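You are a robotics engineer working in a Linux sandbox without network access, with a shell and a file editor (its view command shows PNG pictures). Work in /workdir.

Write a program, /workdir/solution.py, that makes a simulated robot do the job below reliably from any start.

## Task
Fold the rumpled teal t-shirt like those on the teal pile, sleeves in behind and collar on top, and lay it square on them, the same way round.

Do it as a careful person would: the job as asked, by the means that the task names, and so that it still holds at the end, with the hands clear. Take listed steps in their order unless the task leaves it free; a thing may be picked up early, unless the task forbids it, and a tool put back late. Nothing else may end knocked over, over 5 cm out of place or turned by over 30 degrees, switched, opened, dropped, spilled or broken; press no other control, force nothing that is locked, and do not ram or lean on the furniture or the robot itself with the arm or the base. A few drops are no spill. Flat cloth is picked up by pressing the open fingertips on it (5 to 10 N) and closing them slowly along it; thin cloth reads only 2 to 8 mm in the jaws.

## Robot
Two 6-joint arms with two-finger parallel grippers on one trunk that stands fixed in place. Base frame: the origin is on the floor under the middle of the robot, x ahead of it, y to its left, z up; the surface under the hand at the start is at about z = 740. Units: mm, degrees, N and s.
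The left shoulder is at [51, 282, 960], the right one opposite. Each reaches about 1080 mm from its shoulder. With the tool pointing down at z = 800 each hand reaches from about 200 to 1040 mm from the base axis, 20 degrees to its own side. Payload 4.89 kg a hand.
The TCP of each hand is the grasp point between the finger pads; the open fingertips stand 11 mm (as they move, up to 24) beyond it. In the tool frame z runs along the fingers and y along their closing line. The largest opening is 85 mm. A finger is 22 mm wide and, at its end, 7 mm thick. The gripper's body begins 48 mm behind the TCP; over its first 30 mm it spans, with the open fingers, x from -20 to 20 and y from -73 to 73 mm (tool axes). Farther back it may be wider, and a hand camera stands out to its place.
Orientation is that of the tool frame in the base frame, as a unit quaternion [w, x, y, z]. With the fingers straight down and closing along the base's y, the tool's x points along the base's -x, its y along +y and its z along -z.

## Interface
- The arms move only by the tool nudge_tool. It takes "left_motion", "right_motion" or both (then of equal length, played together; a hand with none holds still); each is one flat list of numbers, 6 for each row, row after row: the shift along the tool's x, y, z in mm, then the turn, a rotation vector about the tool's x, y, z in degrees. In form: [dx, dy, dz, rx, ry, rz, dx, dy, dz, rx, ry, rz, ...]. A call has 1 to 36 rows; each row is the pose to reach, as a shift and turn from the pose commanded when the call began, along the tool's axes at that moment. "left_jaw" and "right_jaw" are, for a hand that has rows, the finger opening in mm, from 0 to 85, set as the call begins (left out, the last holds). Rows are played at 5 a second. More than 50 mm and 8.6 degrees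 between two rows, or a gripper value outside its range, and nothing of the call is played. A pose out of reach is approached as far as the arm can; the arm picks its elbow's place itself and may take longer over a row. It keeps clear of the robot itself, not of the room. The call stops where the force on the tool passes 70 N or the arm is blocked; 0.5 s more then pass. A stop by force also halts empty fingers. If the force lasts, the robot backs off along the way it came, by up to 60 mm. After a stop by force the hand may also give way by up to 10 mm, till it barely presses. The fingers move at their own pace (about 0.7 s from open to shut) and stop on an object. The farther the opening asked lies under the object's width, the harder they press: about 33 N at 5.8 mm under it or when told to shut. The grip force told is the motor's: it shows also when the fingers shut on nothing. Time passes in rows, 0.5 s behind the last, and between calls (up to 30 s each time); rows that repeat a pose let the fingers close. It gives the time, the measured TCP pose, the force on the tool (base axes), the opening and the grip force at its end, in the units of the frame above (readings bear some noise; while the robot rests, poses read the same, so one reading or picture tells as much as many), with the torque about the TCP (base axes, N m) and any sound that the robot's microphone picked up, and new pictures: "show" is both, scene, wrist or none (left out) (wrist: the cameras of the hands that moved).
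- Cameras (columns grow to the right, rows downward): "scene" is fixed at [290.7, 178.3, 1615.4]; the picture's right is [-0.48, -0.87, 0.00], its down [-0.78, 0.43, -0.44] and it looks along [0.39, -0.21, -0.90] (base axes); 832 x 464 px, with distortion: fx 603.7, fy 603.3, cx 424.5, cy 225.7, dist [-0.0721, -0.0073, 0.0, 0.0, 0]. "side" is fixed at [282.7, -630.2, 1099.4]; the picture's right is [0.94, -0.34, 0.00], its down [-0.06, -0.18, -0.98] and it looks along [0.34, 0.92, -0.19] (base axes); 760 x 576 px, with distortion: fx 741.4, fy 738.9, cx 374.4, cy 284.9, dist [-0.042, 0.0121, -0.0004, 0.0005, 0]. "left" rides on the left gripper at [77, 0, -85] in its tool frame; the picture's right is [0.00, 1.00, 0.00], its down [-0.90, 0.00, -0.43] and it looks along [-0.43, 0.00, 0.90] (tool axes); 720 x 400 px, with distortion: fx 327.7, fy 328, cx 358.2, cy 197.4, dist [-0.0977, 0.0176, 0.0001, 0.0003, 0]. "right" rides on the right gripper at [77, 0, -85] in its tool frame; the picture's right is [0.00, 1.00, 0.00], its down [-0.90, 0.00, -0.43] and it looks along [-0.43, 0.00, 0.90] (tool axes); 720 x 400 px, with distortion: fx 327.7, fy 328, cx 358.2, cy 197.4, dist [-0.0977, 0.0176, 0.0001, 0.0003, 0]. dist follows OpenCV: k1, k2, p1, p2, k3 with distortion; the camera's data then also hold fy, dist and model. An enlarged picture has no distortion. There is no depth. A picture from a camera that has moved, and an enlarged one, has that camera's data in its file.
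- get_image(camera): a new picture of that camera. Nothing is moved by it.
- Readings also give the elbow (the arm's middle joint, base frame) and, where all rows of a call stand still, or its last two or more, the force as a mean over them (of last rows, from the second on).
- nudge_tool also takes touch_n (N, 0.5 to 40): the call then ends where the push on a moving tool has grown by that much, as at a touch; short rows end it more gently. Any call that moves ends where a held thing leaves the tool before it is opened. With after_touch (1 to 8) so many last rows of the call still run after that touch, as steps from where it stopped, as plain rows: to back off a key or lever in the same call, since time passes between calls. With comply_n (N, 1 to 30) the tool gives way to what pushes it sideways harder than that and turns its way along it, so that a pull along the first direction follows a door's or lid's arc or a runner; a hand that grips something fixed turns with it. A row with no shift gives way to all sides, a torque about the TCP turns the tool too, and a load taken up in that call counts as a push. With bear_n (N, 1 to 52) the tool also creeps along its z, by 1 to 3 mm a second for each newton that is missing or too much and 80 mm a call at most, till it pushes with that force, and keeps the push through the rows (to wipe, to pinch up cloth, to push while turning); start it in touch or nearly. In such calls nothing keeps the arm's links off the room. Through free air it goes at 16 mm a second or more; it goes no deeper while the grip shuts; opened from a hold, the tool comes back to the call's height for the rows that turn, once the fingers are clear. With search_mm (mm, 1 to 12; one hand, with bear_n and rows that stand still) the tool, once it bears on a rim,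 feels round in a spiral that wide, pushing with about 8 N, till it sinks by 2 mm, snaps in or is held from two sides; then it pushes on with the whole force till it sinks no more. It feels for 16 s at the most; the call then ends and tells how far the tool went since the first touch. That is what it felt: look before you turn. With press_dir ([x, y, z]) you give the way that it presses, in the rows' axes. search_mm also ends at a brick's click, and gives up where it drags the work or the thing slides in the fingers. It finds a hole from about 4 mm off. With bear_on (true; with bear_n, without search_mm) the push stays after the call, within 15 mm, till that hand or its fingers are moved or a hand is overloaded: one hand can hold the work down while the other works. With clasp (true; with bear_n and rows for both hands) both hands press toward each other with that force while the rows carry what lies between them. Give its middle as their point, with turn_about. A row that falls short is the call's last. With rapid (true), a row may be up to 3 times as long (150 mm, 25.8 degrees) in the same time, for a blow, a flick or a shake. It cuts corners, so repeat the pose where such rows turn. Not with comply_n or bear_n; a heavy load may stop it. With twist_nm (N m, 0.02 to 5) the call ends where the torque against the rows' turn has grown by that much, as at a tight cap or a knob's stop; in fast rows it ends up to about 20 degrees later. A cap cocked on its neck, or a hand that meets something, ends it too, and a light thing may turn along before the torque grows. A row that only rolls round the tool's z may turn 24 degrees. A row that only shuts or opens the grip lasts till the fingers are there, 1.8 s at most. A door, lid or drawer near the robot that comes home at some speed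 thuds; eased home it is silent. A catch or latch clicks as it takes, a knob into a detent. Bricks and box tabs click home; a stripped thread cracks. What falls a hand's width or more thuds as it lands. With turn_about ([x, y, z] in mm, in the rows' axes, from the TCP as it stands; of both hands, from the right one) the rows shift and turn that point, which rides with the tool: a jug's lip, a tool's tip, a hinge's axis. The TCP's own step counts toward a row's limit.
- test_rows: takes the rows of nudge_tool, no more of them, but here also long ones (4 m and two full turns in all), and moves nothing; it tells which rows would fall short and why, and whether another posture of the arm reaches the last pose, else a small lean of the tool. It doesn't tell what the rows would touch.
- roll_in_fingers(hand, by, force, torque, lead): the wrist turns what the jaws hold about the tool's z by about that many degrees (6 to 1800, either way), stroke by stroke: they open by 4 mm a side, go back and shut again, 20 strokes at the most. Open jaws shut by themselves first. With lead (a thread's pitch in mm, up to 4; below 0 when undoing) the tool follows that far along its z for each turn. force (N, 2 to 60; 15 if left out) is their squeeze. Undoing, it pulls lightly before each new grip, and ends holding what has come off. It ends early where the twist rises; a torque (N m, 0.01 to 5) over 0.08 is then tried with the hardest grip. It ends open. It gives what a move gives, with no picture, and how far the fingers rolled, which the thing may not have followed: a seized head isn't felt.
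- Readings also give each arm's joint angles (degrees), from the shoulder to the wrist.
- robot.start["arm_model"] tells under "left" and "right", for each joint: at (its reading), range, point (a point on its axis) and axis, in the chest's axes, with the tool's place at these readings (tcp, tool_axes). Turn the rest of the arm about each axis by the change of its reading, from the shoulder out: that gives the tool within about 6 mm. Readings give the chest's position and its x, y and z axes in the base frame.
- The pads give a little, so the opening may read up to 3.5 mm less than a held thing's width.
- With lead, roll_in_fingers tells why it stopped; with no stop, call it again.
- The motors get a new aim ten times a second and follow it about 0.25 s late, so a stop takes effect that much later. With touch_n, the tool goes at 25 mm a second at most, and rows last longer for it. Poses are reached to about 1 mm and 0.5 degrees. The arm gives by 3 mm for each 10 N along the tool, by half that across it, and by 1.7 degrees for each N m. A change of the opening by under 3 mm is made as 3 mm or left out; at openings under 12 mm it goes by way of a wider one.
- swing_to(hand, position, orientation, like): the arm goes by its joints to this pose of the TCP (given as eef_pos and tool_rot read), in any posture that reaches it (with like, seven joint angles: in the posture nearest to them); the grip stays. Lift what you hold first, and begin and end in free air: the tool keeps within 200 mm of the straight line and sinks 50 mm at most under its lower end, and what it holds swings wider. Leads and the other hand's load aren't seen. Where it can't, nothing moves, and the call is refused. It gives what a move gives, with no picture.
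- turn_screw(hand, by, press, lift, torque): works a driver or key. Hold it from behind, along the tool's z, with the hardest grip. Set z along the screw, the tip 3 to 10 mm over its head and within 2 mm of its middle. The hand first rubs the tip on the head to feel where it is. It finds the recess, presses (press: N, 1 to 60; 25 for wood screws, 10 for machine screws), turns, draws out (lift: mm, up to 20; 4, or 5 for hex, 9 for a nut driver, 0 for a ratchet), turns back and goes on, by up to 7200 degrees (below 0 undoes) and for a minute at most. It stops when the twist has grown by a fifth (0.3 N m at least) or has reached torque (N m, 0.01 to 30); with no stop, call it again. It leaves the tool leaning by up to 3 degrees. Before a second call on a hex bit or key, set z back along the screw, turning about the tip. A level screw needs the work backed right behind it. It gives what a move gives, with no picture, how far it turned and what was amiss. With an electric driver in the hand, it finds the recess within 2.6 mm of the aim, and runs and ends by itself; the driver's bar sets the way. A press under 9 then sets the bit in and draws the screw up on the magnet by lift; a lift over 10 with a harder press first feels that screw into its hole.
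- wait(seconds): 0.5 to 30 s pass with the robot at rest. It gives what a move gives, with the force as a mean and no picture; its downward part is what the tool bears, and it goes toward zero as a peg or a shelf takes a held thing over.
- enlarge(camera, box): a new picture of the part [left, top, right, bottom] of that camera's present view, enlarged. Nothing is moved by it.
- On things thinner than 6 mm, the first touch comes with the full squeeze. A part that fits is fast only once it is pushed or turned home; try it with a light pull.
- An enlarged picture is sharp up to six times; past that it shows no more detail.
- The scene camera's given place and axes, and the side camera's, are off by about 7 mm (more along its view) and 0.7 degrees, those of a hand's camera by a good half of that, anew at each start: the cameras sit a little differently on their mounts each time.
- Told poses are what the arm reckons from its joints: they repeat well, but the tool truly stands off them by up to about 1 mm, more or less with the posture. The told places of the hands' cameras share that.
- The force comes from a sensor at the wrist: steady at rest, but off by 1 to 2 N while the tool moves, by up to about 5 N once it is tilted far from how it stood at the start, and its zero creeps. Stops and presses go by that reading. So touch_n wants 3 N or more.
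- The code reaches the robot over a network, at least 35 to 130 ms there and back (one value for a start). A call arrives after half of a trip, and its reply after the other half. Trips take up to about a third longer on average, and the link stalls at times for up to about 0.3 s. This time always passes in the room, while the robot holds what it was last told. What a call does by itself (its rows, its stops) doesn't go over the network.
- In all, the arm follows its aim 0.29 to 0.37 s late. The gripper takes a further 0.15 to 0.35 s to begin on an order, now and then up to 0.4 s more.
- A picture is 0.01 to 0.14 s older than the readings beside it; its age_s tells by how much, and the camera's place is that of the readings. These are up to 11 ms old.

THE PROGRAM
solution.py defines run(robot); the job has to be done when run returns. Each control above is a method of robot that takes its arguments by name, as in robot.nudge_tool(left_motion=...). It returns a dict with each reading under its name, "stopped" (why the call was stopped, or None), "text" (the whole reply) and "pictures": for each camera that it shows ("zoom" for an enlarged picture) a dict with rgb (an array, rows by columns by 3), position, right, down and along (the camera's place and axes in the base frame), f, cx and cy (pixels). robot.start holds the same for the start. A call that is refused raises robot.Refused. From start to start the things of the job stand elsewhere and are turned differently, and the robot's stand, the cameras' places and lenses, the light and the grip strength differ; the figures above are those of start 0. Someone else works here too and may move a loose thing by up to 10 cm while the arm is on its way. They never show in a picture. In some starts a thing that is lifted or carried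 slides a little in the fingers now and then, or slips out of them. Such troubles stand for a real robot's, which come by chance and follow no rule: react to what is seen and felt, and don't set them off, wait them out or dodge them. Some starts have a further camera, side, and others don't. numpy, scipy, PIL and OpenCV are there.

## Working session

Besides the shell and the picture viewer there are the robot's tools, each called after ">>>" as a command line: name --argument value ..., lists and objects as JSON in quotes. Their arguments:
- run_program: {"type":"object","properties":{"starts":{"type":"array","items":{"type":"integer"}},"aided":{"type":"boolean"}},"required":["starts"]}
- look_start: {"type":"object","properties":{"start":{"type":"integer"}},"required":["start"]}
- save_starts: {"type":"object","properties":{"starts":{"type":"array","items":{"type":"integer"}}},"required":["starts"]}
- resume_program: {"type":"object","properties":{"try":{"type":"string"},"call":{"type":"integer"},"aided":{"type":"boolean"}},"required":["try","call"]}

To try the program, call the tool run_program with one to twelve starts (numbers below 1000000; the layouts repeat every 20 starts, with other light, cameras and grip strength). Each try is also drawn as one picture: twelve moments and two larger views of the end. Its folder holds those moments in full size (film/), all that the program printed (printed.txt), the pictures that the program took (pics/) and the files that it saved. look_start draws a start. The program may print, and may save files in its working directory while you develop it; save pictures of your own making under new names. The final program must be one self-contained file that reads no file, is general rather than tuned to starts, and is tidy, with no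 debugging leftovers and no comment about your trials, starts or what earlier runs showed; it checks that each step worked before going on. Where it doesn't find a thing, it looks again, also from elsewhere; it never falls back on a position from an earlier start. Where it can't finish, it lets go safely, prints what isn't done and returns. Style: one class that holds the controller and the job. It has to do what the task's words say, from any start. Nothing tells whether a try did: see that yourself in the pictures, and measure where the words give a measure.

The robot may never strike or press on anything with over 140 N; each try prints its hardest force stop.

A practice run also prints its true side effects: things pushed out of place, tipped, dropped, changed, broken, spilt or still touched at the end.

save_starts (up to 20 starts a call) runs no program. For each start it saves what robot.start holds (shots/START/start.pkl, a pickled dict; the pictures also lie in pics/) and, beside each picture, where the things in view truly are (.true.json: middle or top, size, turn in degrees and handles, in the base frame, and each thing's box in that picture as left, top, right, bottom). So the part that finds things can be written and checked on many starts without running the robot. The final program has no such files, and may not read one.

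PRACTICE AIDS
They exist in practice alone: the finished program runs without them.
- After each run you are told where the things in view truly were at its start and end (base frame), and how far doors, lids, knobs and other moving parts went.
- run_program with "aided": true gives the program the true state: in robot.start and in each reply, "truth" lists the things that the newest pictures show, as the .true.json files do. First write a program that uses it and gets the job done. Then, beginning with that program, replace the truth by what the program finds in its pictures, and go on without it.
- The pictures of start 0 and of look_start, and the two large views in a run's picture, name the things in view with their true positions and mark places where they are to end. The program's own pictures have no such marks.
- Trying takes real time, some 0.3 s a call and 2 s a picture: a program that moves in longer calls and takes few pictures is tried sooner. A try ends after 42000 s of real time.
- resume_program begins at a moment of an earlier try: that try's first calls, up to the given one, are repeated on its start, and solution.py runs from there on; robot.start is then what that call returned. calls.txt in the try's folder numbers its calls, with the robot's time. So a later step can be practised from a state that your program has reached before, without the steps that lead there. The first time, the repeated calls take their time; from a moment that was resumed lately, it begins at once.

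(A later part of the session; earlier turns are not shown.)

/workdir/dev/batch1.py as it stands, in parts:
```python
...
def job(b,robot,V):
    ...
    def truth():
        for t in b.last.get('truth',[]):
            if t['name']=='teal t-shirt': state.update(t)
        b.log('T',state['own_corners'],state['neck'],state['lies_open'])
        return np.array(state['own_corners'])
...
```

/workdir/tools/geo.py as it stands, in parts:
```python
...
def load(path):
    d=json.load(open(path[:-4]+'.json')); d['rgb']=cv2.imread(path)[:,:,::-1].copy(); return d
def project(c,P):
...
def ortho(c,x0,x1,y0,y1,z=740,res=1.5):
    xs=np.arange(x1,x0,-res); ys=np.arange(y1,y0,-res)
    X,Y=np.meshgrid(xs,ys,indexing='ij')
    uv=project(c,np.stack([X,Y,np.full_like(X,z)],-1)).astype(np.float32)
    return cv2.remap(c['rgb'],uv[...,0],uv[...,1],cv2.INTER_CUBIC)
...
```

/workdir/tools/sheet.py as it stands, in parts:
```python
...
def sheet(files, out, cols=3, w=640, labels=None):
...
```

```bash
cd /workdir; python3 - <<'E'
import json,pickle,numpy as np
for k in range(20):
    s=pickle.load(open(f'shots/{k}/start.pkl','rb'))
    T={}
    for c in ('scene','left','right','side'):
        try:
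            for t in json.load(open(f'shots/{k}/pics/000_{c}.true.json'))['things']: T.setdefault(t['name']+str(round(t.get('centre',t.get('middle',[0,0,0]))[2])//20 if 'folded' in t['name'] else ''),t)
        except Exception as e: pass
    print(k,s['left_eef_pos'],s['right_eef_pos'],list(s['pictures']),[ (n[:8],np.round(t.get('centre',[0,0,0])[:2]).tolist(),t.get('turn')) for n,t in T.items() if 'teal' in n])
print(s.keys()); print(json.dumps(s['arm_model'])[:1800])
E
```

```text
0 [498.4, 256.6, 1076.5] [560.5, -198.5, 1101.5] ['scene', 'right', 'left', 'side'] [('teal t-s', [675.0, -2.0], None), ('folded t', [650.0, 386.0], None), ('folded t', [656.0, 378.0], None)]
1 [409.0, 501.2, 1065.0] [560.1, 16.0, 1078.4] ['scene', 'right', 'left', 'side'] [('teal t-s', [564.0, 389.0], None), ('folded t', [600.0, 736.0], None), ('folded t', [606.0, 728.0], None)]
2 [570.7, 310.0, 1014.5] [631.3, -297.3, 1110.1] ['scene', 'right', 'left', 'side'] [('teal t-s', [393.0, -30.0], None), ('folded t', [450.0, 386.0], None), ('folded t', [456.0, 378.0], None)]
3 [571.1, 481.8, 1049.5] [558.3, -43.8, 1097.1] ['scene', 'right', 'left', 'side'] [('teal t-s', [743.0, 203.0], None), ('folded t', [750.0, 586.0], None), ('folded t', [756.0, 578.0], None)]
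4 [562.4, 299.3, 1041.2] [527.9, -188.9, 1082.3] ['scene', 'right', 'left', 'side'] [('teal t-s', [526.0, 4.0], None), ('folded t', [550.0, 386.0], None), ('folded t', [556.0, 378.0], None)]
5 [603.4, 210.7, 1085.1] [581.3, -198.7, 1071.7] ['scene', 'right', 'left', 'side'] [('teal t-s', [593.0, -7.0], None), ('folded t', [650.0, 386.0], None), ('folded t', [656.0, 378.0], None)]
6 [544.6, 436.9, 1012.6] [553.0, -91.9, 1098.0] ['scene', 'right', 'left', 'side'] [('teal t-s', [604.0, 124.0], None), ('folded t', [700.0, 536.0], None), ('folded t', [706.0, 528.0], None)]
7 [598.3, 338.1, 1054.2] [536.5, -162.3, 1062.4] ['scene', 'right', 'left', 'side'] [('teal t-s', [582.0, -16.0], None), ('folded t', [650.0, 386.0], None), ('folded t', [656.0, 378.0], None)]
8 [672.9, 249.3, 1015.2] [512.0, -227.3, 1104.3] ['scene', 'right', 'left', 'side'] [('teal t-s', [603.0, -21.0], None), ('folded t', [650.0, 386.0], None), ('folded t', [656.0, 378.0], None)]
9 [652.0, 258.6, 1040.0] [618.8, -220.7, 1032.0] ['scene', 'right', 'left', 'side'] [('teal t-s', [652.0, -17.0], None), ('folded t', [650.0, 386.0], None), ('folded t', [656.0, 378.0], None)]
10 [609.1, 270.7, 1097.3] [642.1, -231.7, 1077.3] ['scene', 'right', 'left', 'side'] [('teal t-s', [718.0, -35.0], None), ('folded t', [800.0, 386.0], None), ('folded t', [806.0, 378.0], None)]
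11 [546.5, 438.4, 1053.6] [559.5, -37.8, 1023.8] ['scene', 'right', 'left', 'side'] [('teal t-s', [694.0, 240.0], None), ('folded t', [750.0, 586.0], None), ('folded t', [756.0, 578.0], None)]
12 [469.5, -68.0, 1075.2] [447.1, -462.3, 1068.1] ['scene', 'right', 'left', 'side'] [('teal t-s', [530.0, -482.0], None)]
13 [610.2, 315.5, 1010.2] [547.9, -114.9, 1094.4] ['scene', 'right', 'left', 'side'] [('teal t-s', [659.0, 101.0], None), ('folded t', [750.0, 486.0], None), ('folded t', [756.0, 478.0], None)]
14 [645.1, 268.0, 1024.6] [529.1, -184.2, 1011.1] ['scene', 'right', 'left', 'side'] [('teal t-s', [712.0, 30.0], None), ('folded t', [800.0, 436.0], None), ('folded t', [806.0, 428.0], None)]
15 [592.9, 377.2, 1052.8] [582.8, -236.8, 1087.6] ['scene', 'right', 'left', 'side'] [('teal t-s', [736.0, 55.0], None), ('folded t', [800.0, 436.0], None), ('folded t', [806.0, 428.0], None)]
16 [565.9, 312.2, 1012.2] [603.2, -121.4, 1081.3] ['scene', 'right', 'left', 'side'] [('teal t-s', [631.0, 42.0], None), ('folded t', [700.0, 436.0], None), ('folded t', [706.0, 428.0], None)]
17 [541.4, 324.7, 1062.1] [546.6, -125.3, 1119.3] ['scene', 'right', 'left', 'side'] [('teal t-s', [741.0, 40.0], None), ('folded t', [750.0, 436.0], None), ('folded t', [756.0, 428.0], None)]
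18 [518.9, 299.1, 1061.0] [572.1, -286.9, 1011.3] ['scene', 'right', 'left', 'side'] [('teal t-s', [635.0, 30.0], None), ('folded t', [650.0, 386.0], None), ('folded t', [656.0, 378.0], None)]
19 [708.7, 336.8, 1038.7] [688.2, -251.2, 1021.0] ['scene', 'right', 'left', 'side'] [('teal t-s', [624.0, -17.0], None), ('folded t', [650.0, 386.0], None), ('folded t', [656.0, 378.0], None)]
dict_keys(['stopped', 'text', 't', 'left_eef_pos', 'left_tool_rot', 'left_contact_force', 'left_torque', 'left_grip_width', 'left_grip_force', 'left_joint angles', 'left_elbow', 'right_eef_pos', 'right_tool_rot', 'right_contact_force', 'right_torque', 'right_grip_width', 'right_grip_force', 'right_joint angles', 'right_elbow', 'chest position', 'chest axes', 'pictures', 'arm_model'])
{"left": {"at": [-4.54, 21.38, 0.0, 79.64, 101.07, 89.94, -4.52], "range": [[-170.0, 170.0], [-95.0, 112.0], [0.0, 0.0], [2.0, 164.0], [-66.0, 273.0], [-170.0, 170.0], [-175.0, 175.0]], "point": [[60.0, 420.0, 0.0], [70.9, 282.4, 0.0], [70.9, 282.4, 0.0], [215.0, 425.3, 395.7], [598.6, 455.8, 320.8], [608.6, 329.2, 320.8], [708.4, 337.0, 220.9]], "axis": [[0.0, 0.0, -1.0], [-0.0792, 0.9969, 0.0], [0.0, 0.0, 0.0], [-0.0792, 0.9969, 0.0], [0.0792, -0.9969, 0.0], [0.9969, 0.0792, 0.001], [-0.001, 0.0009, 1.0]], "slides": [false, false, false, false, false, false, false], "tcp": [708.6, 336.9, 78.9], "tool_axes": [[-1.0, -0.0004, -0.001], [-0.0004, 1.0, -0.0009], [0.001, -0.0009, -1.0]]}, "right": {"at": [3.15, 21.48, 0.0, 82.18, 103.66, 89.97, 3.16], "range": [[-170.0, 170.0], [-95.0, 112.0], [0.0, 0.0], [2.0, 164.0], [-66.0, 273.0], [-170.0, 170.0], [-175.0, 175.0]], "point": [[60.0, -420.0, 0.0], [52.4, -282.2, 0.0], [52.4, -282.2, 0.0], [215.0, -404.5, 395.5], [595.3, -383.5, 302.9], [588.3, -256.7, 302.9], [688.2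, -251.2, 202.9]], "axis": [[0.0, 0.0, 1.0], [-0.055, 0.9985, 0.0], [0.0, 0.0, 0.0], [-0.055, 0.9985, 0.0], [0.055, -0.9985, 0.0], [-0.9985, -0.055, 0.0], [0.0, 0.0005, -1.0]], "slides": [false, false, false, false, false, false, false], "tcp": [688.2, -251.1, 60.9], "tool_axes": [[-1.0, 0.0002, 0.0], [0.0002, 1.0, 0.0005], [0.0, 0.0005, -1.0]]}}
```

```bash
cd /workdir; cat > /tmp/v.py <<'E'
import sys; sys.path.insert(0,'/workdir/tools')
from geo import *; from sheet import sheet
import json,glob,re
ims=[];lab=[]
for k in (0,5,7,8,18,27,28,19):
    d=f'runs/004_start{k}/pics/'
    fs=sorted(glob.glob(d+'*_left.png'))
    txt=open(f'runs/004_start{k}/printed.txt').read()
    T=[eval(re.search(r'T (\[\[.*?\]\])',l).group(1)) for l in txt.splitlines() if '] T ' in l]
    # picture with the hand at the look pose over the tail
    best=[f for f in fs if abs(load(f)['position'][2]-1105)<8 and abs(load(f)['position'][1]-200)<8]
    if not best: continue
    c=load(best[0]); im=c['rgb'][:,:,::-1].copy()
    for i,p in enumerate(T[2]):
        u=project(c,p); cv2.circle(im,(int(u[0]),int(u[1])),4,(0,0,255),-1); cv2.putText(im,str(i),(int(u[0])+5,int(u[1])),0,.6,(0,0,255),2)
    ims.append(im); lab.append(str(k))
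sheet(ims,'view/a.png',2,720,lab)
E
python3 /tmp/v.py
```

```text
(no output)
```

View /workdir/view/a.png

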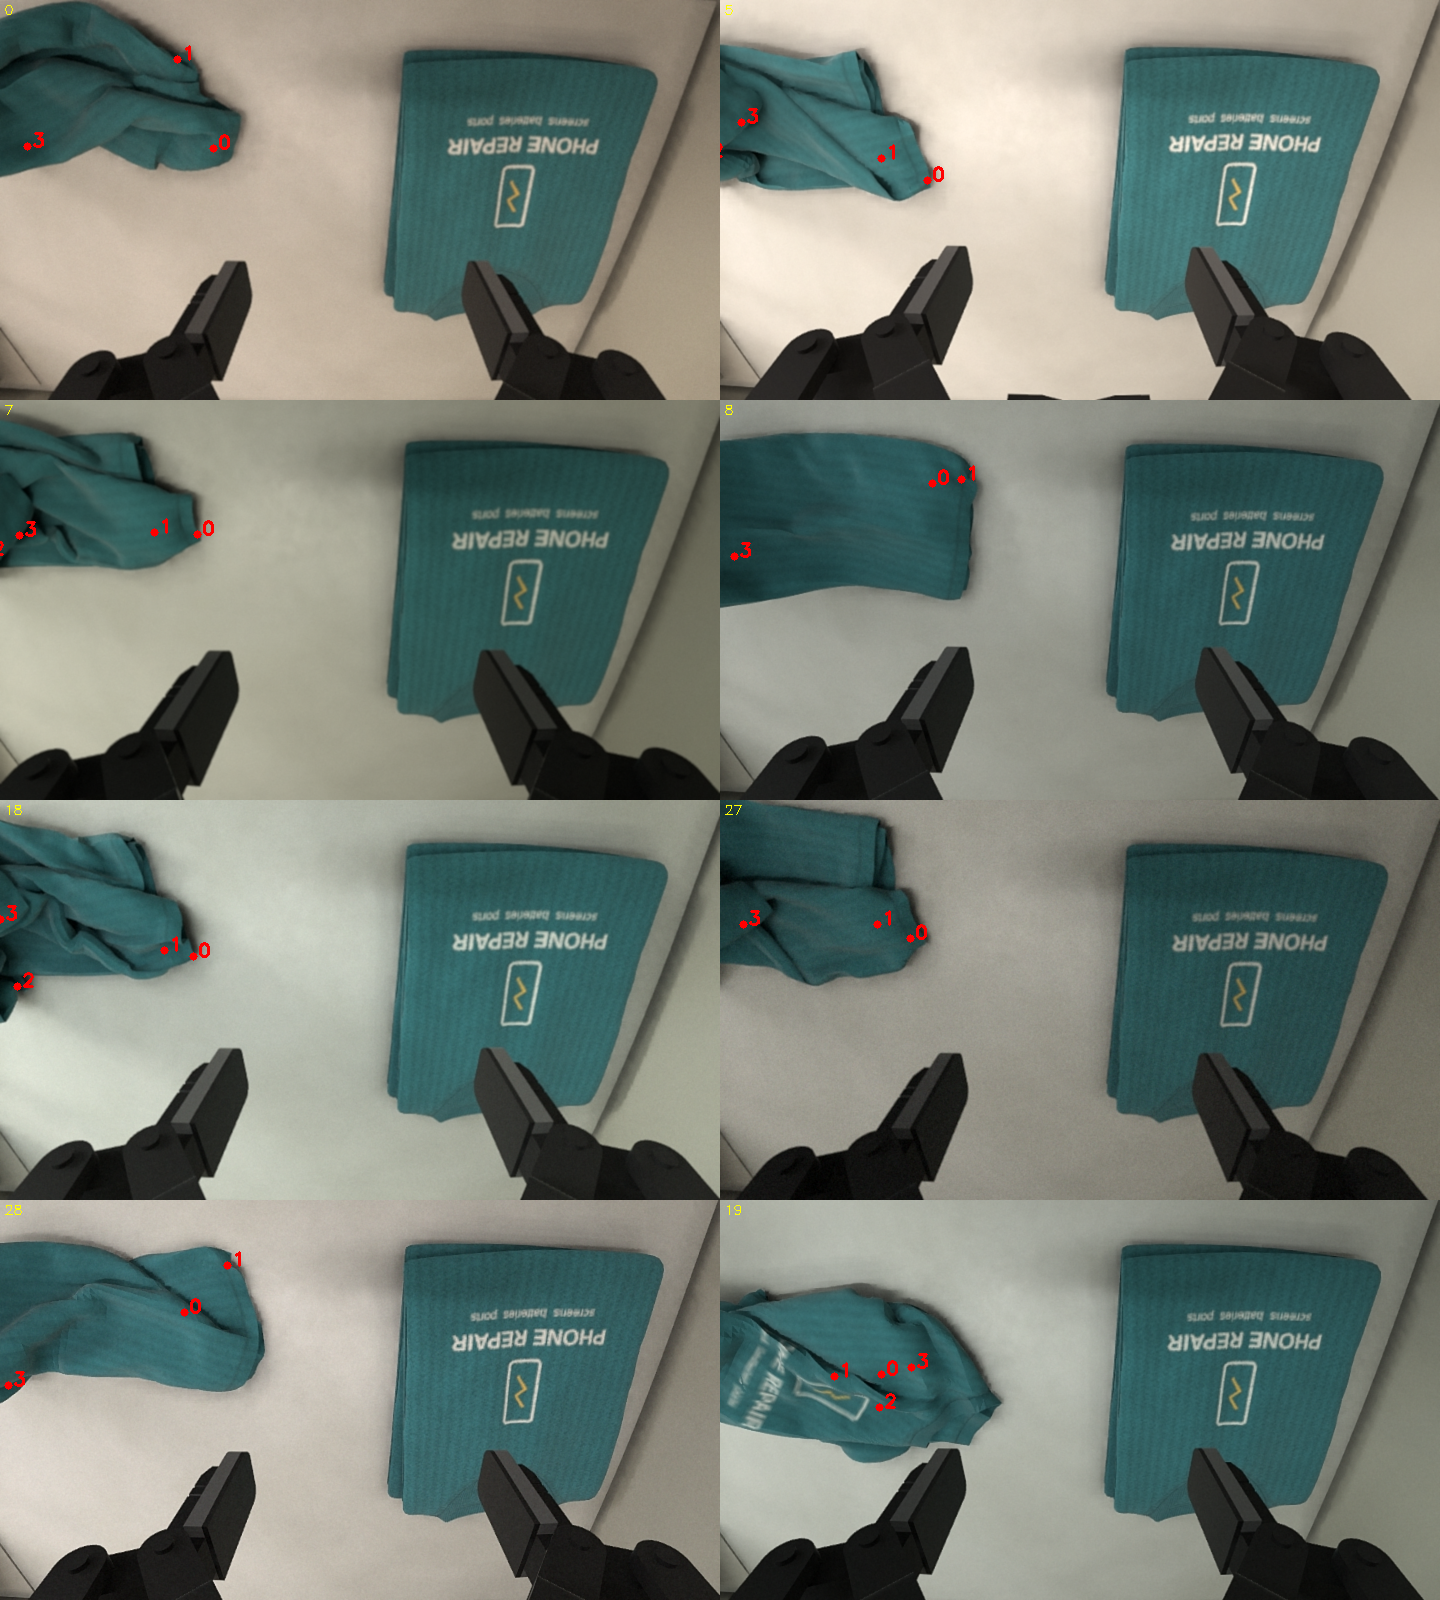

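```bash
cd /workdir; cat > /tmp/v.py <<'E'
import sys; sys.path.insert(0,'/workdir/tools')
from geo import *; from sheet import sheet
import json,glob,re
ims=[];lab=[]
for k in range(20):
  for cam in ('left','right'):
    c=load(f'shots/{k}/pics/000_{cam}.png')
    T=[t for t in json.load(open(f'shots/{k}/pics/000_scene.true.json'))['things'] if t['name']=='teal t-shirt'][0]
    u=project(c,T['centre'])
    if not(120<u[0]<600 and 70<u[1]<215): continue
    x,y=T['centre'][:2]; B=(x-200,x+200,y-200,y+200)
    im=ortho(c,*B,z=745,res=0.8)[:,:,::-1].copy()
    for i,p in enumerate(T['own_corners']+[T['neck']]):
        q=(int((B[3]-p[1])/.8),int((B[1]-p[0])/.8)); cv2.circle(im,q,4,(0,0,255),-1); cv2.putText(im,str(i),(q[0]+5,q[1]),0,.6,(0,0,255),2)
    ims.append(im); lab.append(f'{k} {cam}')
print(lab); sheet(ims[:6],'view/a.png',3,500,lab)
E
python3 /tmp/v.py
```

```text
['0 right', '4 right', '5 left', '5 right', '6 right', '7 right', '8 right', '9 right', '10 left', '10 right', '12 right', '13 left', '13 right', '14 left', '16 right', '18 left']
```

View /workdir/view/a.png

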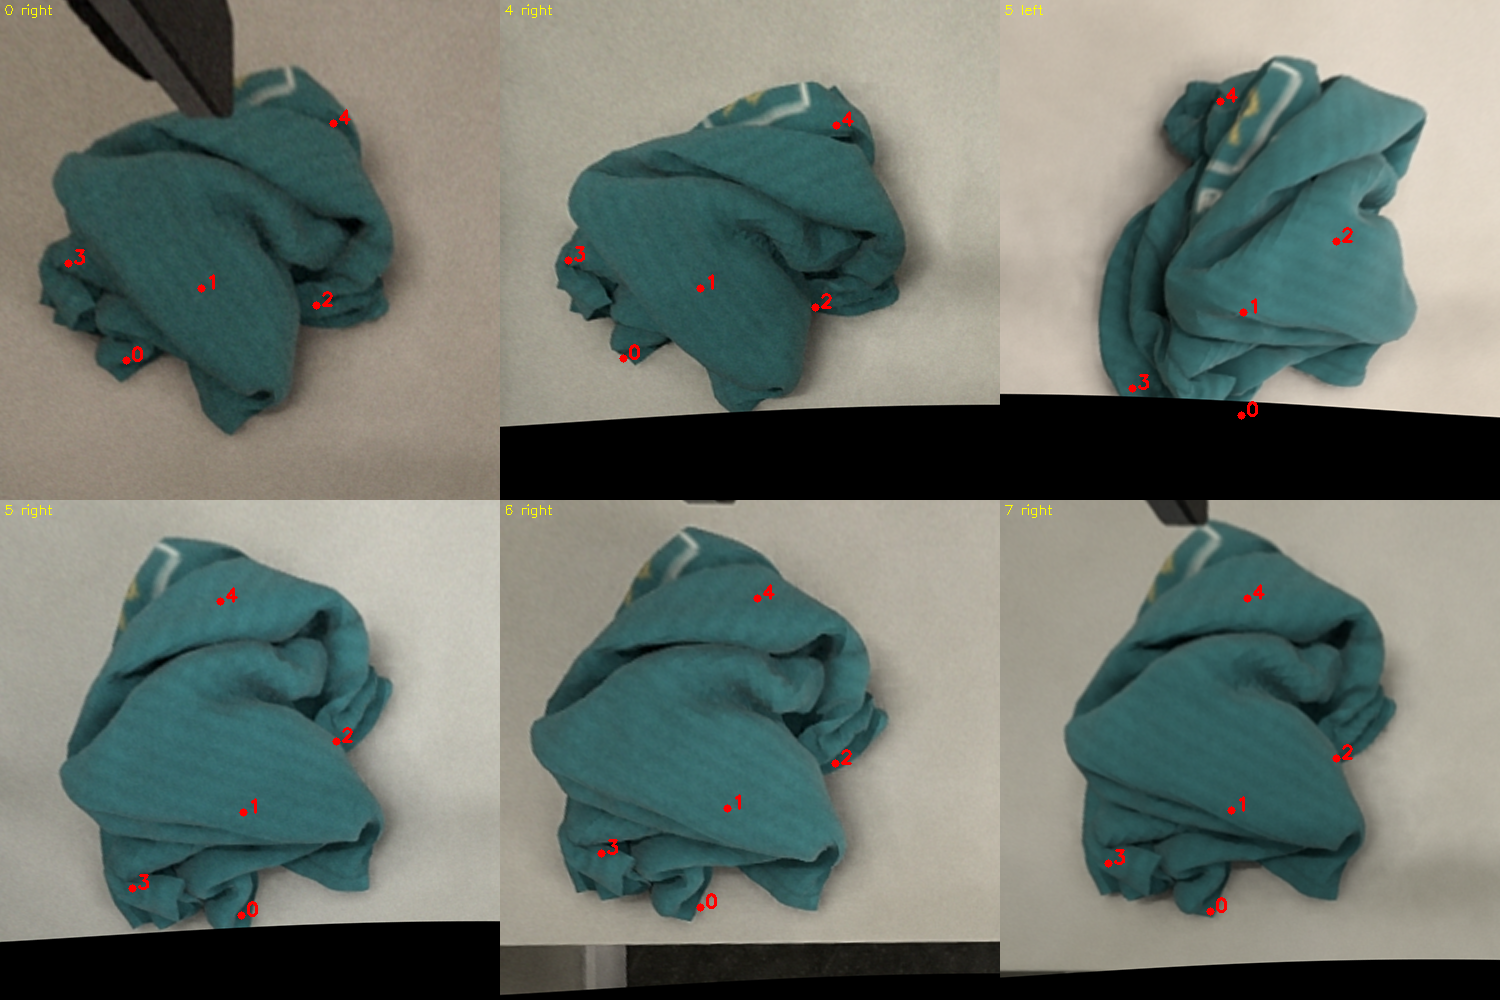

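```bash
cd /workdir; python3 - <<'E'
import re,glob
for k in (0,5,7,8,9,18,27,29):
    L=[l for l in open(f'runs/004_start{k}/printed.txt') if ' l p[' in l]
    prev=None; out=[]
    for l in L:
        t=float(re.search(r'\|([\d.]+)\]',l).group(1)); w=[float(x) for x in re.findall(r' w([\d.]+)',l)]; F=[eval(x) for x in re.findall(r'F(\[.*?\])',l)]; P=[eval(x) for x in re.findall(r'p(\[.*?\])',l)]
        if prev:
            for i in (0,1):
                if prev[1][i]>20 and w[i]<15: out.append(f'dt{t-prev[0]:.1f} w{prev[1][i]:.0f}>{w[i]} Fz{prev[2][i][2]}>{F[i][2]} z{P[i][2]}')
        prev=(t,w,F)
    print(k,' | '.join(out))
E
cat > /tmp/v.py <<'E'
import sys; sys.path.insert(0,'/workdir/tools')
from geo import *; from sheet import sheet
ims=[]
for k in range(20):
    c=load(f'shots/{k}/pics/000_scene.png'); im=cv2.GaussianBlur(c['rgb'],(0,0),.8).astype(np.float32)+4
    r,g,b=im[...,0],im[...,1],im[...,2]
    m=(g>1.35*r)&(b>1.25*r)&(b<1.2*g)
    o=c['rgb'][:,:,::-1].copy(); o[m]=o[m]//2+np.array([100,0,120],np.uint8); ims.append(o)
    T=[t for t in json.load(open(f'shots/{k}/pics/000_scene.true.json'))['things'] if t['name']=='teal t-shirt'][0]
    u=project(c,T['centre']).astype(int); p=im[max(u[1]-15,0):u[1]+15,max(u[0]-15,0):u[0]+15].reshape(-1,3)
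    print(k,np.round(c['position']),np.round(c['along'],2),np.median(p,0).round())
sheet(ims,'view/a.png',4,400)
E
python3 /tmp/v.py
```

```text
0 dt3.7 w46>6.1 Fz0.5>0.9 z773.4 | dt6.4 w40>7.5 Fz8.7>12.3 z768.4 | dt3.2 w41>3.1 Fz7.9>10.0 z768.9
5 dt3.2 w46>8.1 Fz2.4>3.0 z773.1 | dt2.2 w26>1.6 Fz9.2>9.5 z766.6 | dt2.2 w25>0.0 Fz16.4>13.6 z771.3
7 dt3.6 w46>7.6 Fz2.8>3.3 z773.6 | dt6.3 w51>6.4 Fz12.5>6.0 z771.2 | dt3.2 w50>4.0 Fz10.6>5.9 z770.1
8 dt3.8 w45>6.4 Fz1.5>3.4 z773.6 | dt3.0 w40>4.0 Fz9.9>14.4 z768.9 | dt6.3 w42>6.4 Fz16.5>19.4 z771.7
9 dt6.3 w45>8.2 Fz3.1>2.0 z800.5 | dt6.5 w41>4.3 Fz1.9>6.4 z766.5 | dt6.3 w41>5.9 Fz10.0>13.3 z769.6
18 dt3.5 w46>7.7 Fz1.7>2.5 z771.6 | dt2.9 w40>4.0 Fz8.4>12.4 z768.1 | dt6.3 w41>3.2 Fz14.8>17.2 z771.9
27 dt3.0 w46>7.5 Fz1.3>2.6 z773.1 | dt6.4 w30>3.5 Fz9.6>9.7 z768.1 | dt6.4 w31>5.2 Fz13.1>11.8 z769.9
29 dt3.7 w45>7.7 Fz3.4>1.7 z801.0 | dt3.1 w50>3.8 Fz1.9>10.0 z766.2 | dt6.3 w50>3.5 Fz4.3>10.8 z766.4
0 [ 291.  178. 1615.] [ 0.39 -0.21 -0.9 ] [49. 85. 83.]
1 [ 344.  249. 1676.] [ 0.19 -0.06 -0.98] [ 66. 122. 125.]
2 [ 315.   26. 1805.] [ 0.23  0.03 -0.97] [ 72. 126. 128.]
3 [ 900.  290. 1638.] [-0.41 -0.09 -0.91] [ 75. 141. 142.]
4 [ 247.  166. 1667.] [ 0.33 -0.12 -0.94] [ 54. 102. 101.]
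5 [ 241.  -96. 1610.] [ 0.44  0.12 -0.89] [ 70. 123. 121.]
6 [ 512.  232. 1694.] [ 0.11 -0.27 -0.96] [52. 92. 90.]
7 [ 208.  100. 1629.] [ 0.46 -0.02 -0.89] [ 55. 103. 103.]
8 [ 339.  -98. 1655.] [ 0.32  0.1  -0.94] [ 59. 103.  99.]
9 [ 284. -158. 1630.] [ 0.41  0.19 -0.89] [52. 96. 99.]
10 [ 804.  -44. 1666.] [-0.23  0.2  -0.95] [ 64. 118. 121.]
11 [ 830.  115. 1613.] [-0.35  0.1  -0.93] [ 66. 121. 120.]
12 [ 545. -389. 1661.] [-0.09  0.12 -0.99] [ 71. 132. 133.]
13 [ 404.  167. 1628.] [ 0.31  0.04 -0.95] [ 58. 101.  99.]
14 [ 815.   40. 1633.] [-0.25 -0.11 -0.96] [ 57. 100.  94.]
15 [ 684.   16. 1733.] [-0.13  0.19 -0.97] [ 58. 111. 115.]
16 [ 429.  339. 1601.] [ 0.2  -0.51 -0.84] [ 61. 105. 100.]
17 [ 824.  147. 1645.] [-0.33 -0.06 -0.94] [ 66. 114. 112.]
18 [ 664.   69. 1688.] [-0.15 -0.18 -0.97] [ 64. 118. 115.]
19 [ 386. -112. 1716.] [ 0.29  0.14 -0.95] [ 50.  99. 101.]
```

View /workdir/view/a.png

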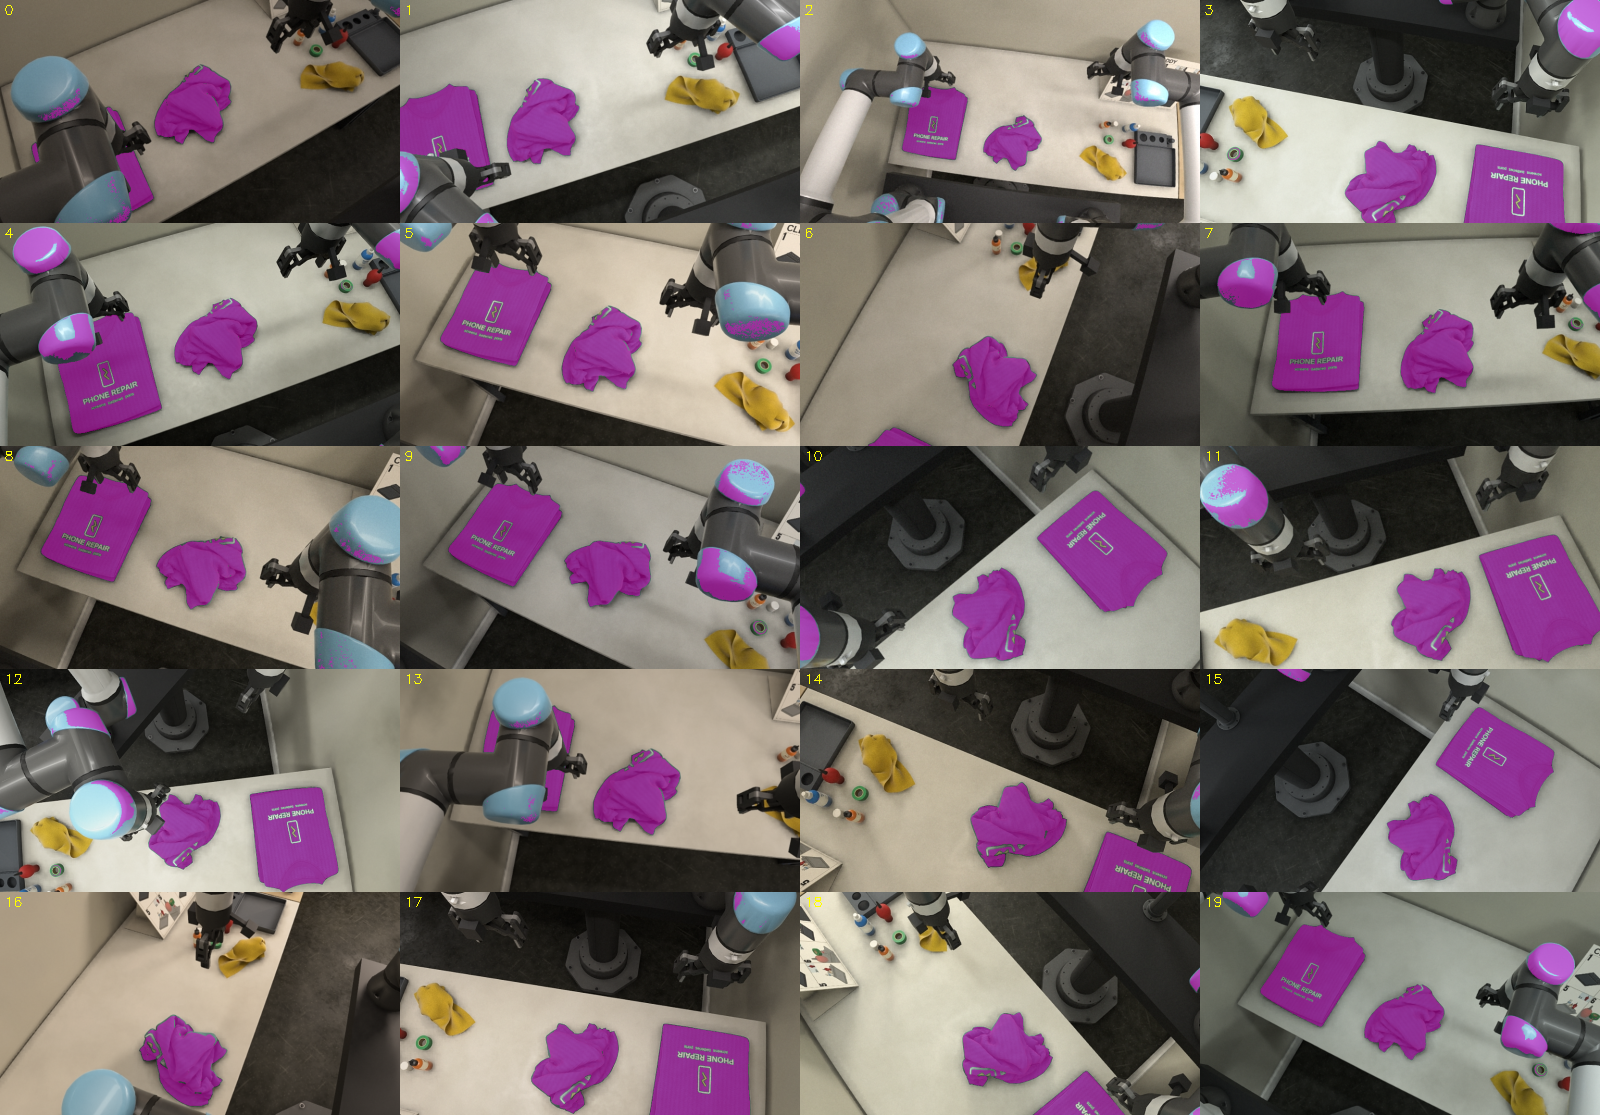

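```bash
mkdir -p /workdir/dev && cd /workdir && cat > dev/core.py <<'E'
"""Folds a rumpled t-shirt like those on a pile and lays it on them.

The shirt is picked up by its print, spread out by its hem corners, folded in half
by its shoulders, and then laid on the pile so that both sides turn in behind.

Places on the table are complex numbers, x + iy in the base frame, and headings are
unit complex numbers. Heights count from the table top. A hand's stop is a tuple
(place, height, facing, lean): its camera looks along facing, its jaws close across
that, and its fingers lean from the plumb line toward lean by abs(lean) degrees.
"""
import cv2
import numpy as np
from scipy import ndimage
from scipy.spatial.transform import Rotation

HANDS = ('left', 'right')
SIDE = {'left': 1, 'right': -1}
OTHER = {'left': 'right', 'right': 'left'}

# The arms.
ROW_TIME = 0.2
TOOL_LENGTH, WRIST_OFFSET, WRIST_LINK = 242, 134, 100
STRETCH_LIMIT = 792
ROLL_LIMIT = 160
FINGERS_DOWN = Rotation.from_euler('y', 180, degrees=True)
GIVE = 0.3                      # mm for each newton along the tool

# The pictures.
PIXEL = 2                       # mm, in views from above
FINGER_ROW = 238                # the fingers fill a hand's picture below this row
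VIEW_MIDDLE = 13                # degrees from the tool's axis to the middle of the rest

# The shirt.
SHOULDER_GRIP = 190             # from the middle line
HEM_TO_GRIP = 623
GRIP_TO_COLLAR = 62
WHOLE_HEM = 380                 # two grips this far apart are both near hem corners
OPENING = 40

# Ways of the hands, as (distance along the heading, height).
TRAIL = ((-230, 720), (-190, 630), (110, 340), (290, 140))
LAY_CORNER = ((-220, 560), (-150, 470), (100, 255), (240, 130))
LAY_TOP = ((-120, 720), (-20, 635), (350, 330), (370, 90))


def unit(vector):
    return np.exp(1j * np.angle(vector))


def turn(degrees):
    return np.exp(1j * np.radians(degrees))


def rectangle(back, front, half_width):
    """Points round a rectangle that lies along the real axis."""
    return np.array([along + 1j * across for along in np.linspace(back, front, 4)
                     for across in np.linspace(-half_width, half_width, 4)])


def grid(origin, heading, half_length, half_width):
    """The places of a view's pixels; its rows follow each other along the heading."""
    along = np.arange(-half_length, half_length + 1, PIXEL)
    across = np.arange(-half_width, half_width + 1, PIXEL)
    return origin + heading * (along[:, None] + 1j * across)


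def disc(diameter):
    size = 2 * int(diameter / PIXEL / 2) + 1
    return cv2.getStructuringElement(cv2.MORPH_ELLIPSE, (size, size))


def morph(mask, operation, diameter):
    return cv2.morphologyEx(mask.astype(np.uint8), operation, disc(diameter)) > 0


def patches(mask, least_area):
    """The connected parts of a mask, the largest first."""
    labels, _ = ndimage.label(mask)
    areas = np.bincount(labels.ravel())[1:] * PIXEL ** 2
    return [labels == index + 1 for index in np.argsort(-areas) if areas[index] >= least_area]


class ShirtFolder:
    """The controller of both arms, and the job."""

    def __init__(self, robot):
        self.robot = robot
        self.reading = robot.start
        self.shoulder = {hand: complex(*robot.start['arm_model'][hand]['point'][0][:2]) for hand in HANDS}
        self.shoulder_z = robot.start['chest position'][2]
        self.table = 740.0
        self.pile = None
        self.pile_top = 40.0
        self.floor_plan = grid(700, 1, 600, 1100)
        self.clearance = None

    # ------------------------------------------------------------------ arms

    def stop_of(self, hand):
        """The stop at which a hand stands."""
        x, y, z = self.reading[hand + '_eef_pos']
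        axes = self.axes_of(hand)
        fingers = axes.apply([0, 0, 1])
        lean = np.degrees(np.arccos(np.clip(-fingers[2], -1, 1))) * unit(complex(*fingers[:2]))
        upright = Rotation.from_rotvec([-lean.imag, lean.real, 0], degrees=True) * axes
        return complex(x, y), z - self.table, complex(*upright.apply([-1, 0, 0])[:2]), lean

    def axes_of(self, hand):
        return Rotation.from_quat(np.roll(self.reading[hand + '_tool_rot'], -1))

    def stretch(self, hand, place, height, lean):
        """How far from its shoulder the forearm has to end."""
        tilt = np.radians(abs(lean))
        level, down = np.sin(tilt) * unit(lean), np.cos(tilt)
        wrist = place - TOOL_LENGTH * level - self.shoulder[hand]
        rise = self.table + height + TOOL_LENGTH * down - self.shoulder_z
        out = np.sqrt(np.maximum(abs(wrist) ** 2 - WRIST_OFFSET ** 2, 1))
        ahead = (level / unit(wrist / (out - 1j * SIDE[hand] * WRIST_OFFSET))).real
        link = WRIST_LINK / np.hypot(ahead, down)
        return np.hypot(out - link * down, rise - link * ahead)

    def outward(self, hand, place):
        return unit(place - self.shoulder[hand])

    def trace(self, hand, stops, at):
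        """Positions and orientations along stops; the hand leans outward where it must."""
        keys = []
        for place, height, facing, lean in stops:
            outward = self.outward(hand, place)
            roll = np.clip(np.angle(facing / outward, deg=True), -ROLL_LIMIT, ROLL_LIMIT)
            keys.append((place, height, np.angle(outward, deg=True) + roll, lean))
        place, height, yaw, lean = (np.interp(at, np.arange(len(keys)), column) for column in zip(*keys))
        leans = lean[:, None] + np.arange(100) * self.outward(hand, place)[:, None]
        stretch = self.stretch(hand, place[:, None], height[:, None], leans)
        lean = leans[np.arange(len(at)), np.maximum(stretch, STRETCH_LIMIT).argmin(1)]
        axes = (Rotation.from_rotvec(np.c_[lean.imag, -lean.real, 0 * at], degrees=True)
                * Rotation.from_rotvec(np.c_[0 * at, 0 * at, yaw], degrees=True) * FINGERS_DOWN)
        return np.c_[place.real, place.imag, self.table + height], axes

    def send(self, rows, jaws=None, **options):
        """Plays rows. A lost grip or a blocked arm is a RuntimeError."""
        for hand, motion in rows.items():
            options[hand + '_motion'] = np.round(motion, 2).ravel().tolist()
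        for hand, opening in (jaws or {}).items():
            options[hand + '_jaw'] = opening
        self.reading = self.robot.nudge_tool(**options)
        if self.reading['stopped'] and 'touch_n' not in options:
            raise RuntimeError(self.reading['stopped'])
        return list(self.reading.get('pictures', {}).values())

    def move(self, *stages, speed=550, ramp=0.0, rest=0, **options):
        """Takes the hands through stages, each a dict of stops, and returns any pictures."""
        stops = {hand: [self.stop_of(hand)] for hand in HANDS if any(hand in stage for stage in stages)}
        for stage in stages:
            for hand, way in stops.items():
                way.append(stage.get(hand, way[-1]))
        fine = np.linspace(0, len(stages), 16 * len(stages) + 1)
        seconds = np.full(len(fine) - 1, 1e-4)
        for hand, way in stops.items():
            positions, axes = self.trace(hand, way, fine)
            turned = np.degrees((axes[:-1].inv() * axes[1:]).magnitude())
            seconds = np.max([seconds, np.linalg.norm(np.diff(positions, axis=0), axis=1) / speed, turned / 90], 0)
        clock = np.r_[0, np.cumsum(seconds)]
        pace = np.ones(int(np.ceil(clock[-1] / ROW_TIME)))
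        pace = np.convolve(pace, np.ones(1 + round(ramp / ROW_TIME)))
        at = np.interp(np.cumsum(np.r_[pace, np.zeros(rest)]) / pace.sum() * clock[-1], clock, fine)
        for first in range(0, len(at), 36):
            rows = {}
            for hand, way in stops.items():
                positions, axes = self.trace(hand, way, at[first:first + 36])
                undo = self.axes_of(hand).inv()
                rows[hand] = np.c_[undo.apply(positions - self.reading[hand + '_eef_pos']),
                                   (undo * axes).as_rotvec(degrees=True)]
            pictures = self.send(rows, rapid=True, **options)
        return pictures

    def shift(self, shifts, stay=0, **options):
        """Shifts hands by (across the table, up) from where they were told to be."""
        rows = {}
        for hand, (level, up) in shifts.items():
            row = np.r_[self.axes_of(hand).inv().apply([level.real, level.imag, up]), 0, 0, 0]
            rows[hand] = [row] * (1 + stay)
        return self.send(rows, **options)

    def push(self, hand):
        return self.reading[hand + '_contact_force'][2]

    def parking(self, hand):
        return self.shoulder[hand] + 330 - 60j * SIDE[hand], 420, 1, 0

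    def nearer_hand(self, place):
        return min(HANDS, key=lambda hand: abs(place - self.shoulder[hand]))

    def feel_height(self, place, guess):
        """The height of a surface, by a light touch of the shut fingers."""
        hand = self.nearer_hand(place)
        facing = self.outward(hand, place)
        self.move({hand: (place, 200, facing, 0), OTHER[hand]: self.parking(OTHER[hand])},
                  {hand: (place, guess + 65, facing, 0)}, jaws={hand: 0})
        down = self.axes_of(hand).inv().apply([0, 0, -4])
        self.send({hand: [np.r_[down * step, 0, 0, 0] for step in range(1, 20)]}, touch_n=4)
        if not self.reading['stopped']:
            raise RuntimeError('no surface was felt where one was seen')
        _, height, _, lean = self.stop_of(hand)
        self.move({hand: (place, 200, facing, 0)})
        return height - self.tip_depth(0, lean)

    @staticmethod
    def tip_depth(opening, lean):
        """How far the fingertips end below the grasp point."""
        tilt = np.radians(abs(lean))
        return np.interp(opening, (20, 40, 60, 85), (24, 22.6, 18.8, 11)) * np.cos(tilt) + 11 * np.sin(tilt)

    def pinch_stop(self, hand, place, facing, opening):
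        """The stop with both fingertips on the table, which leans only about their line."""
        outward = self.outward(hand, place)
        for facing in (facing, unit(facing * np.sign((outward / facing).real) + outward), outward):
            leans = np.arange(0, 36, 2) * facing * np.sign((outward / facing).real)
            fits = self.stretch(hand, place, 25, leans) < STRETCH_LIMIT - 4
            if fits.any():
                lean = leans[fits.argmax()]
                return place, self.tip_depth(opening, lean), facing, lean
        raise RuntimeError('the shirt lies out of reach')

    def pinch(self, grips, opening=OPENING, clear=70, force=8):
        """Presses open fingertips on the cloth at each (place, facing) and shuts them."""
        stops = {hand: self.pinch_stop(hand, *grip, opening) for hand, grip in grips.items()}
        self.move({hand: (place, height + clear, facing, lean) for hand, (place, height, facing, lean) in stops.items()},
                  jaws=dict.fromkeys(stops, opening))
        unloaded = {hand: self.push(hand) for hand in stops}
        self.move(stops, speed=200, ramp=0.2)
        for _ in range(3):
            missing = {hand: force - (self.push(hand) - unloaded[hand]) for hand in stops}
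            shifts = {hand: (0, -GIVE * lack) for hand, lack in missing.items() if not -8 < lack < 3.5}
            if not shifts:
                break
            self.shift(shifts)
        shifts = dict.fromkeys(stops, (0, 0))
        if len(stops) == 2:
            # Jaws that shut along the line between the hands would stretch the cloth.
            for hand, (place, _, facing, _) in stops.items():
                inward = unit(stops[OTHER[hand]][0] - place)
                if abs((inward / facing).imag) > 0.7:
                    shifts[hand] = (inward * opening * 0.3, 0)
        self.shift(shifts, stay=int(any(level for level, _ in shifts.values())), jaws=dict.fromkeys(stops, 0))

    def check_grip(self, *hands):
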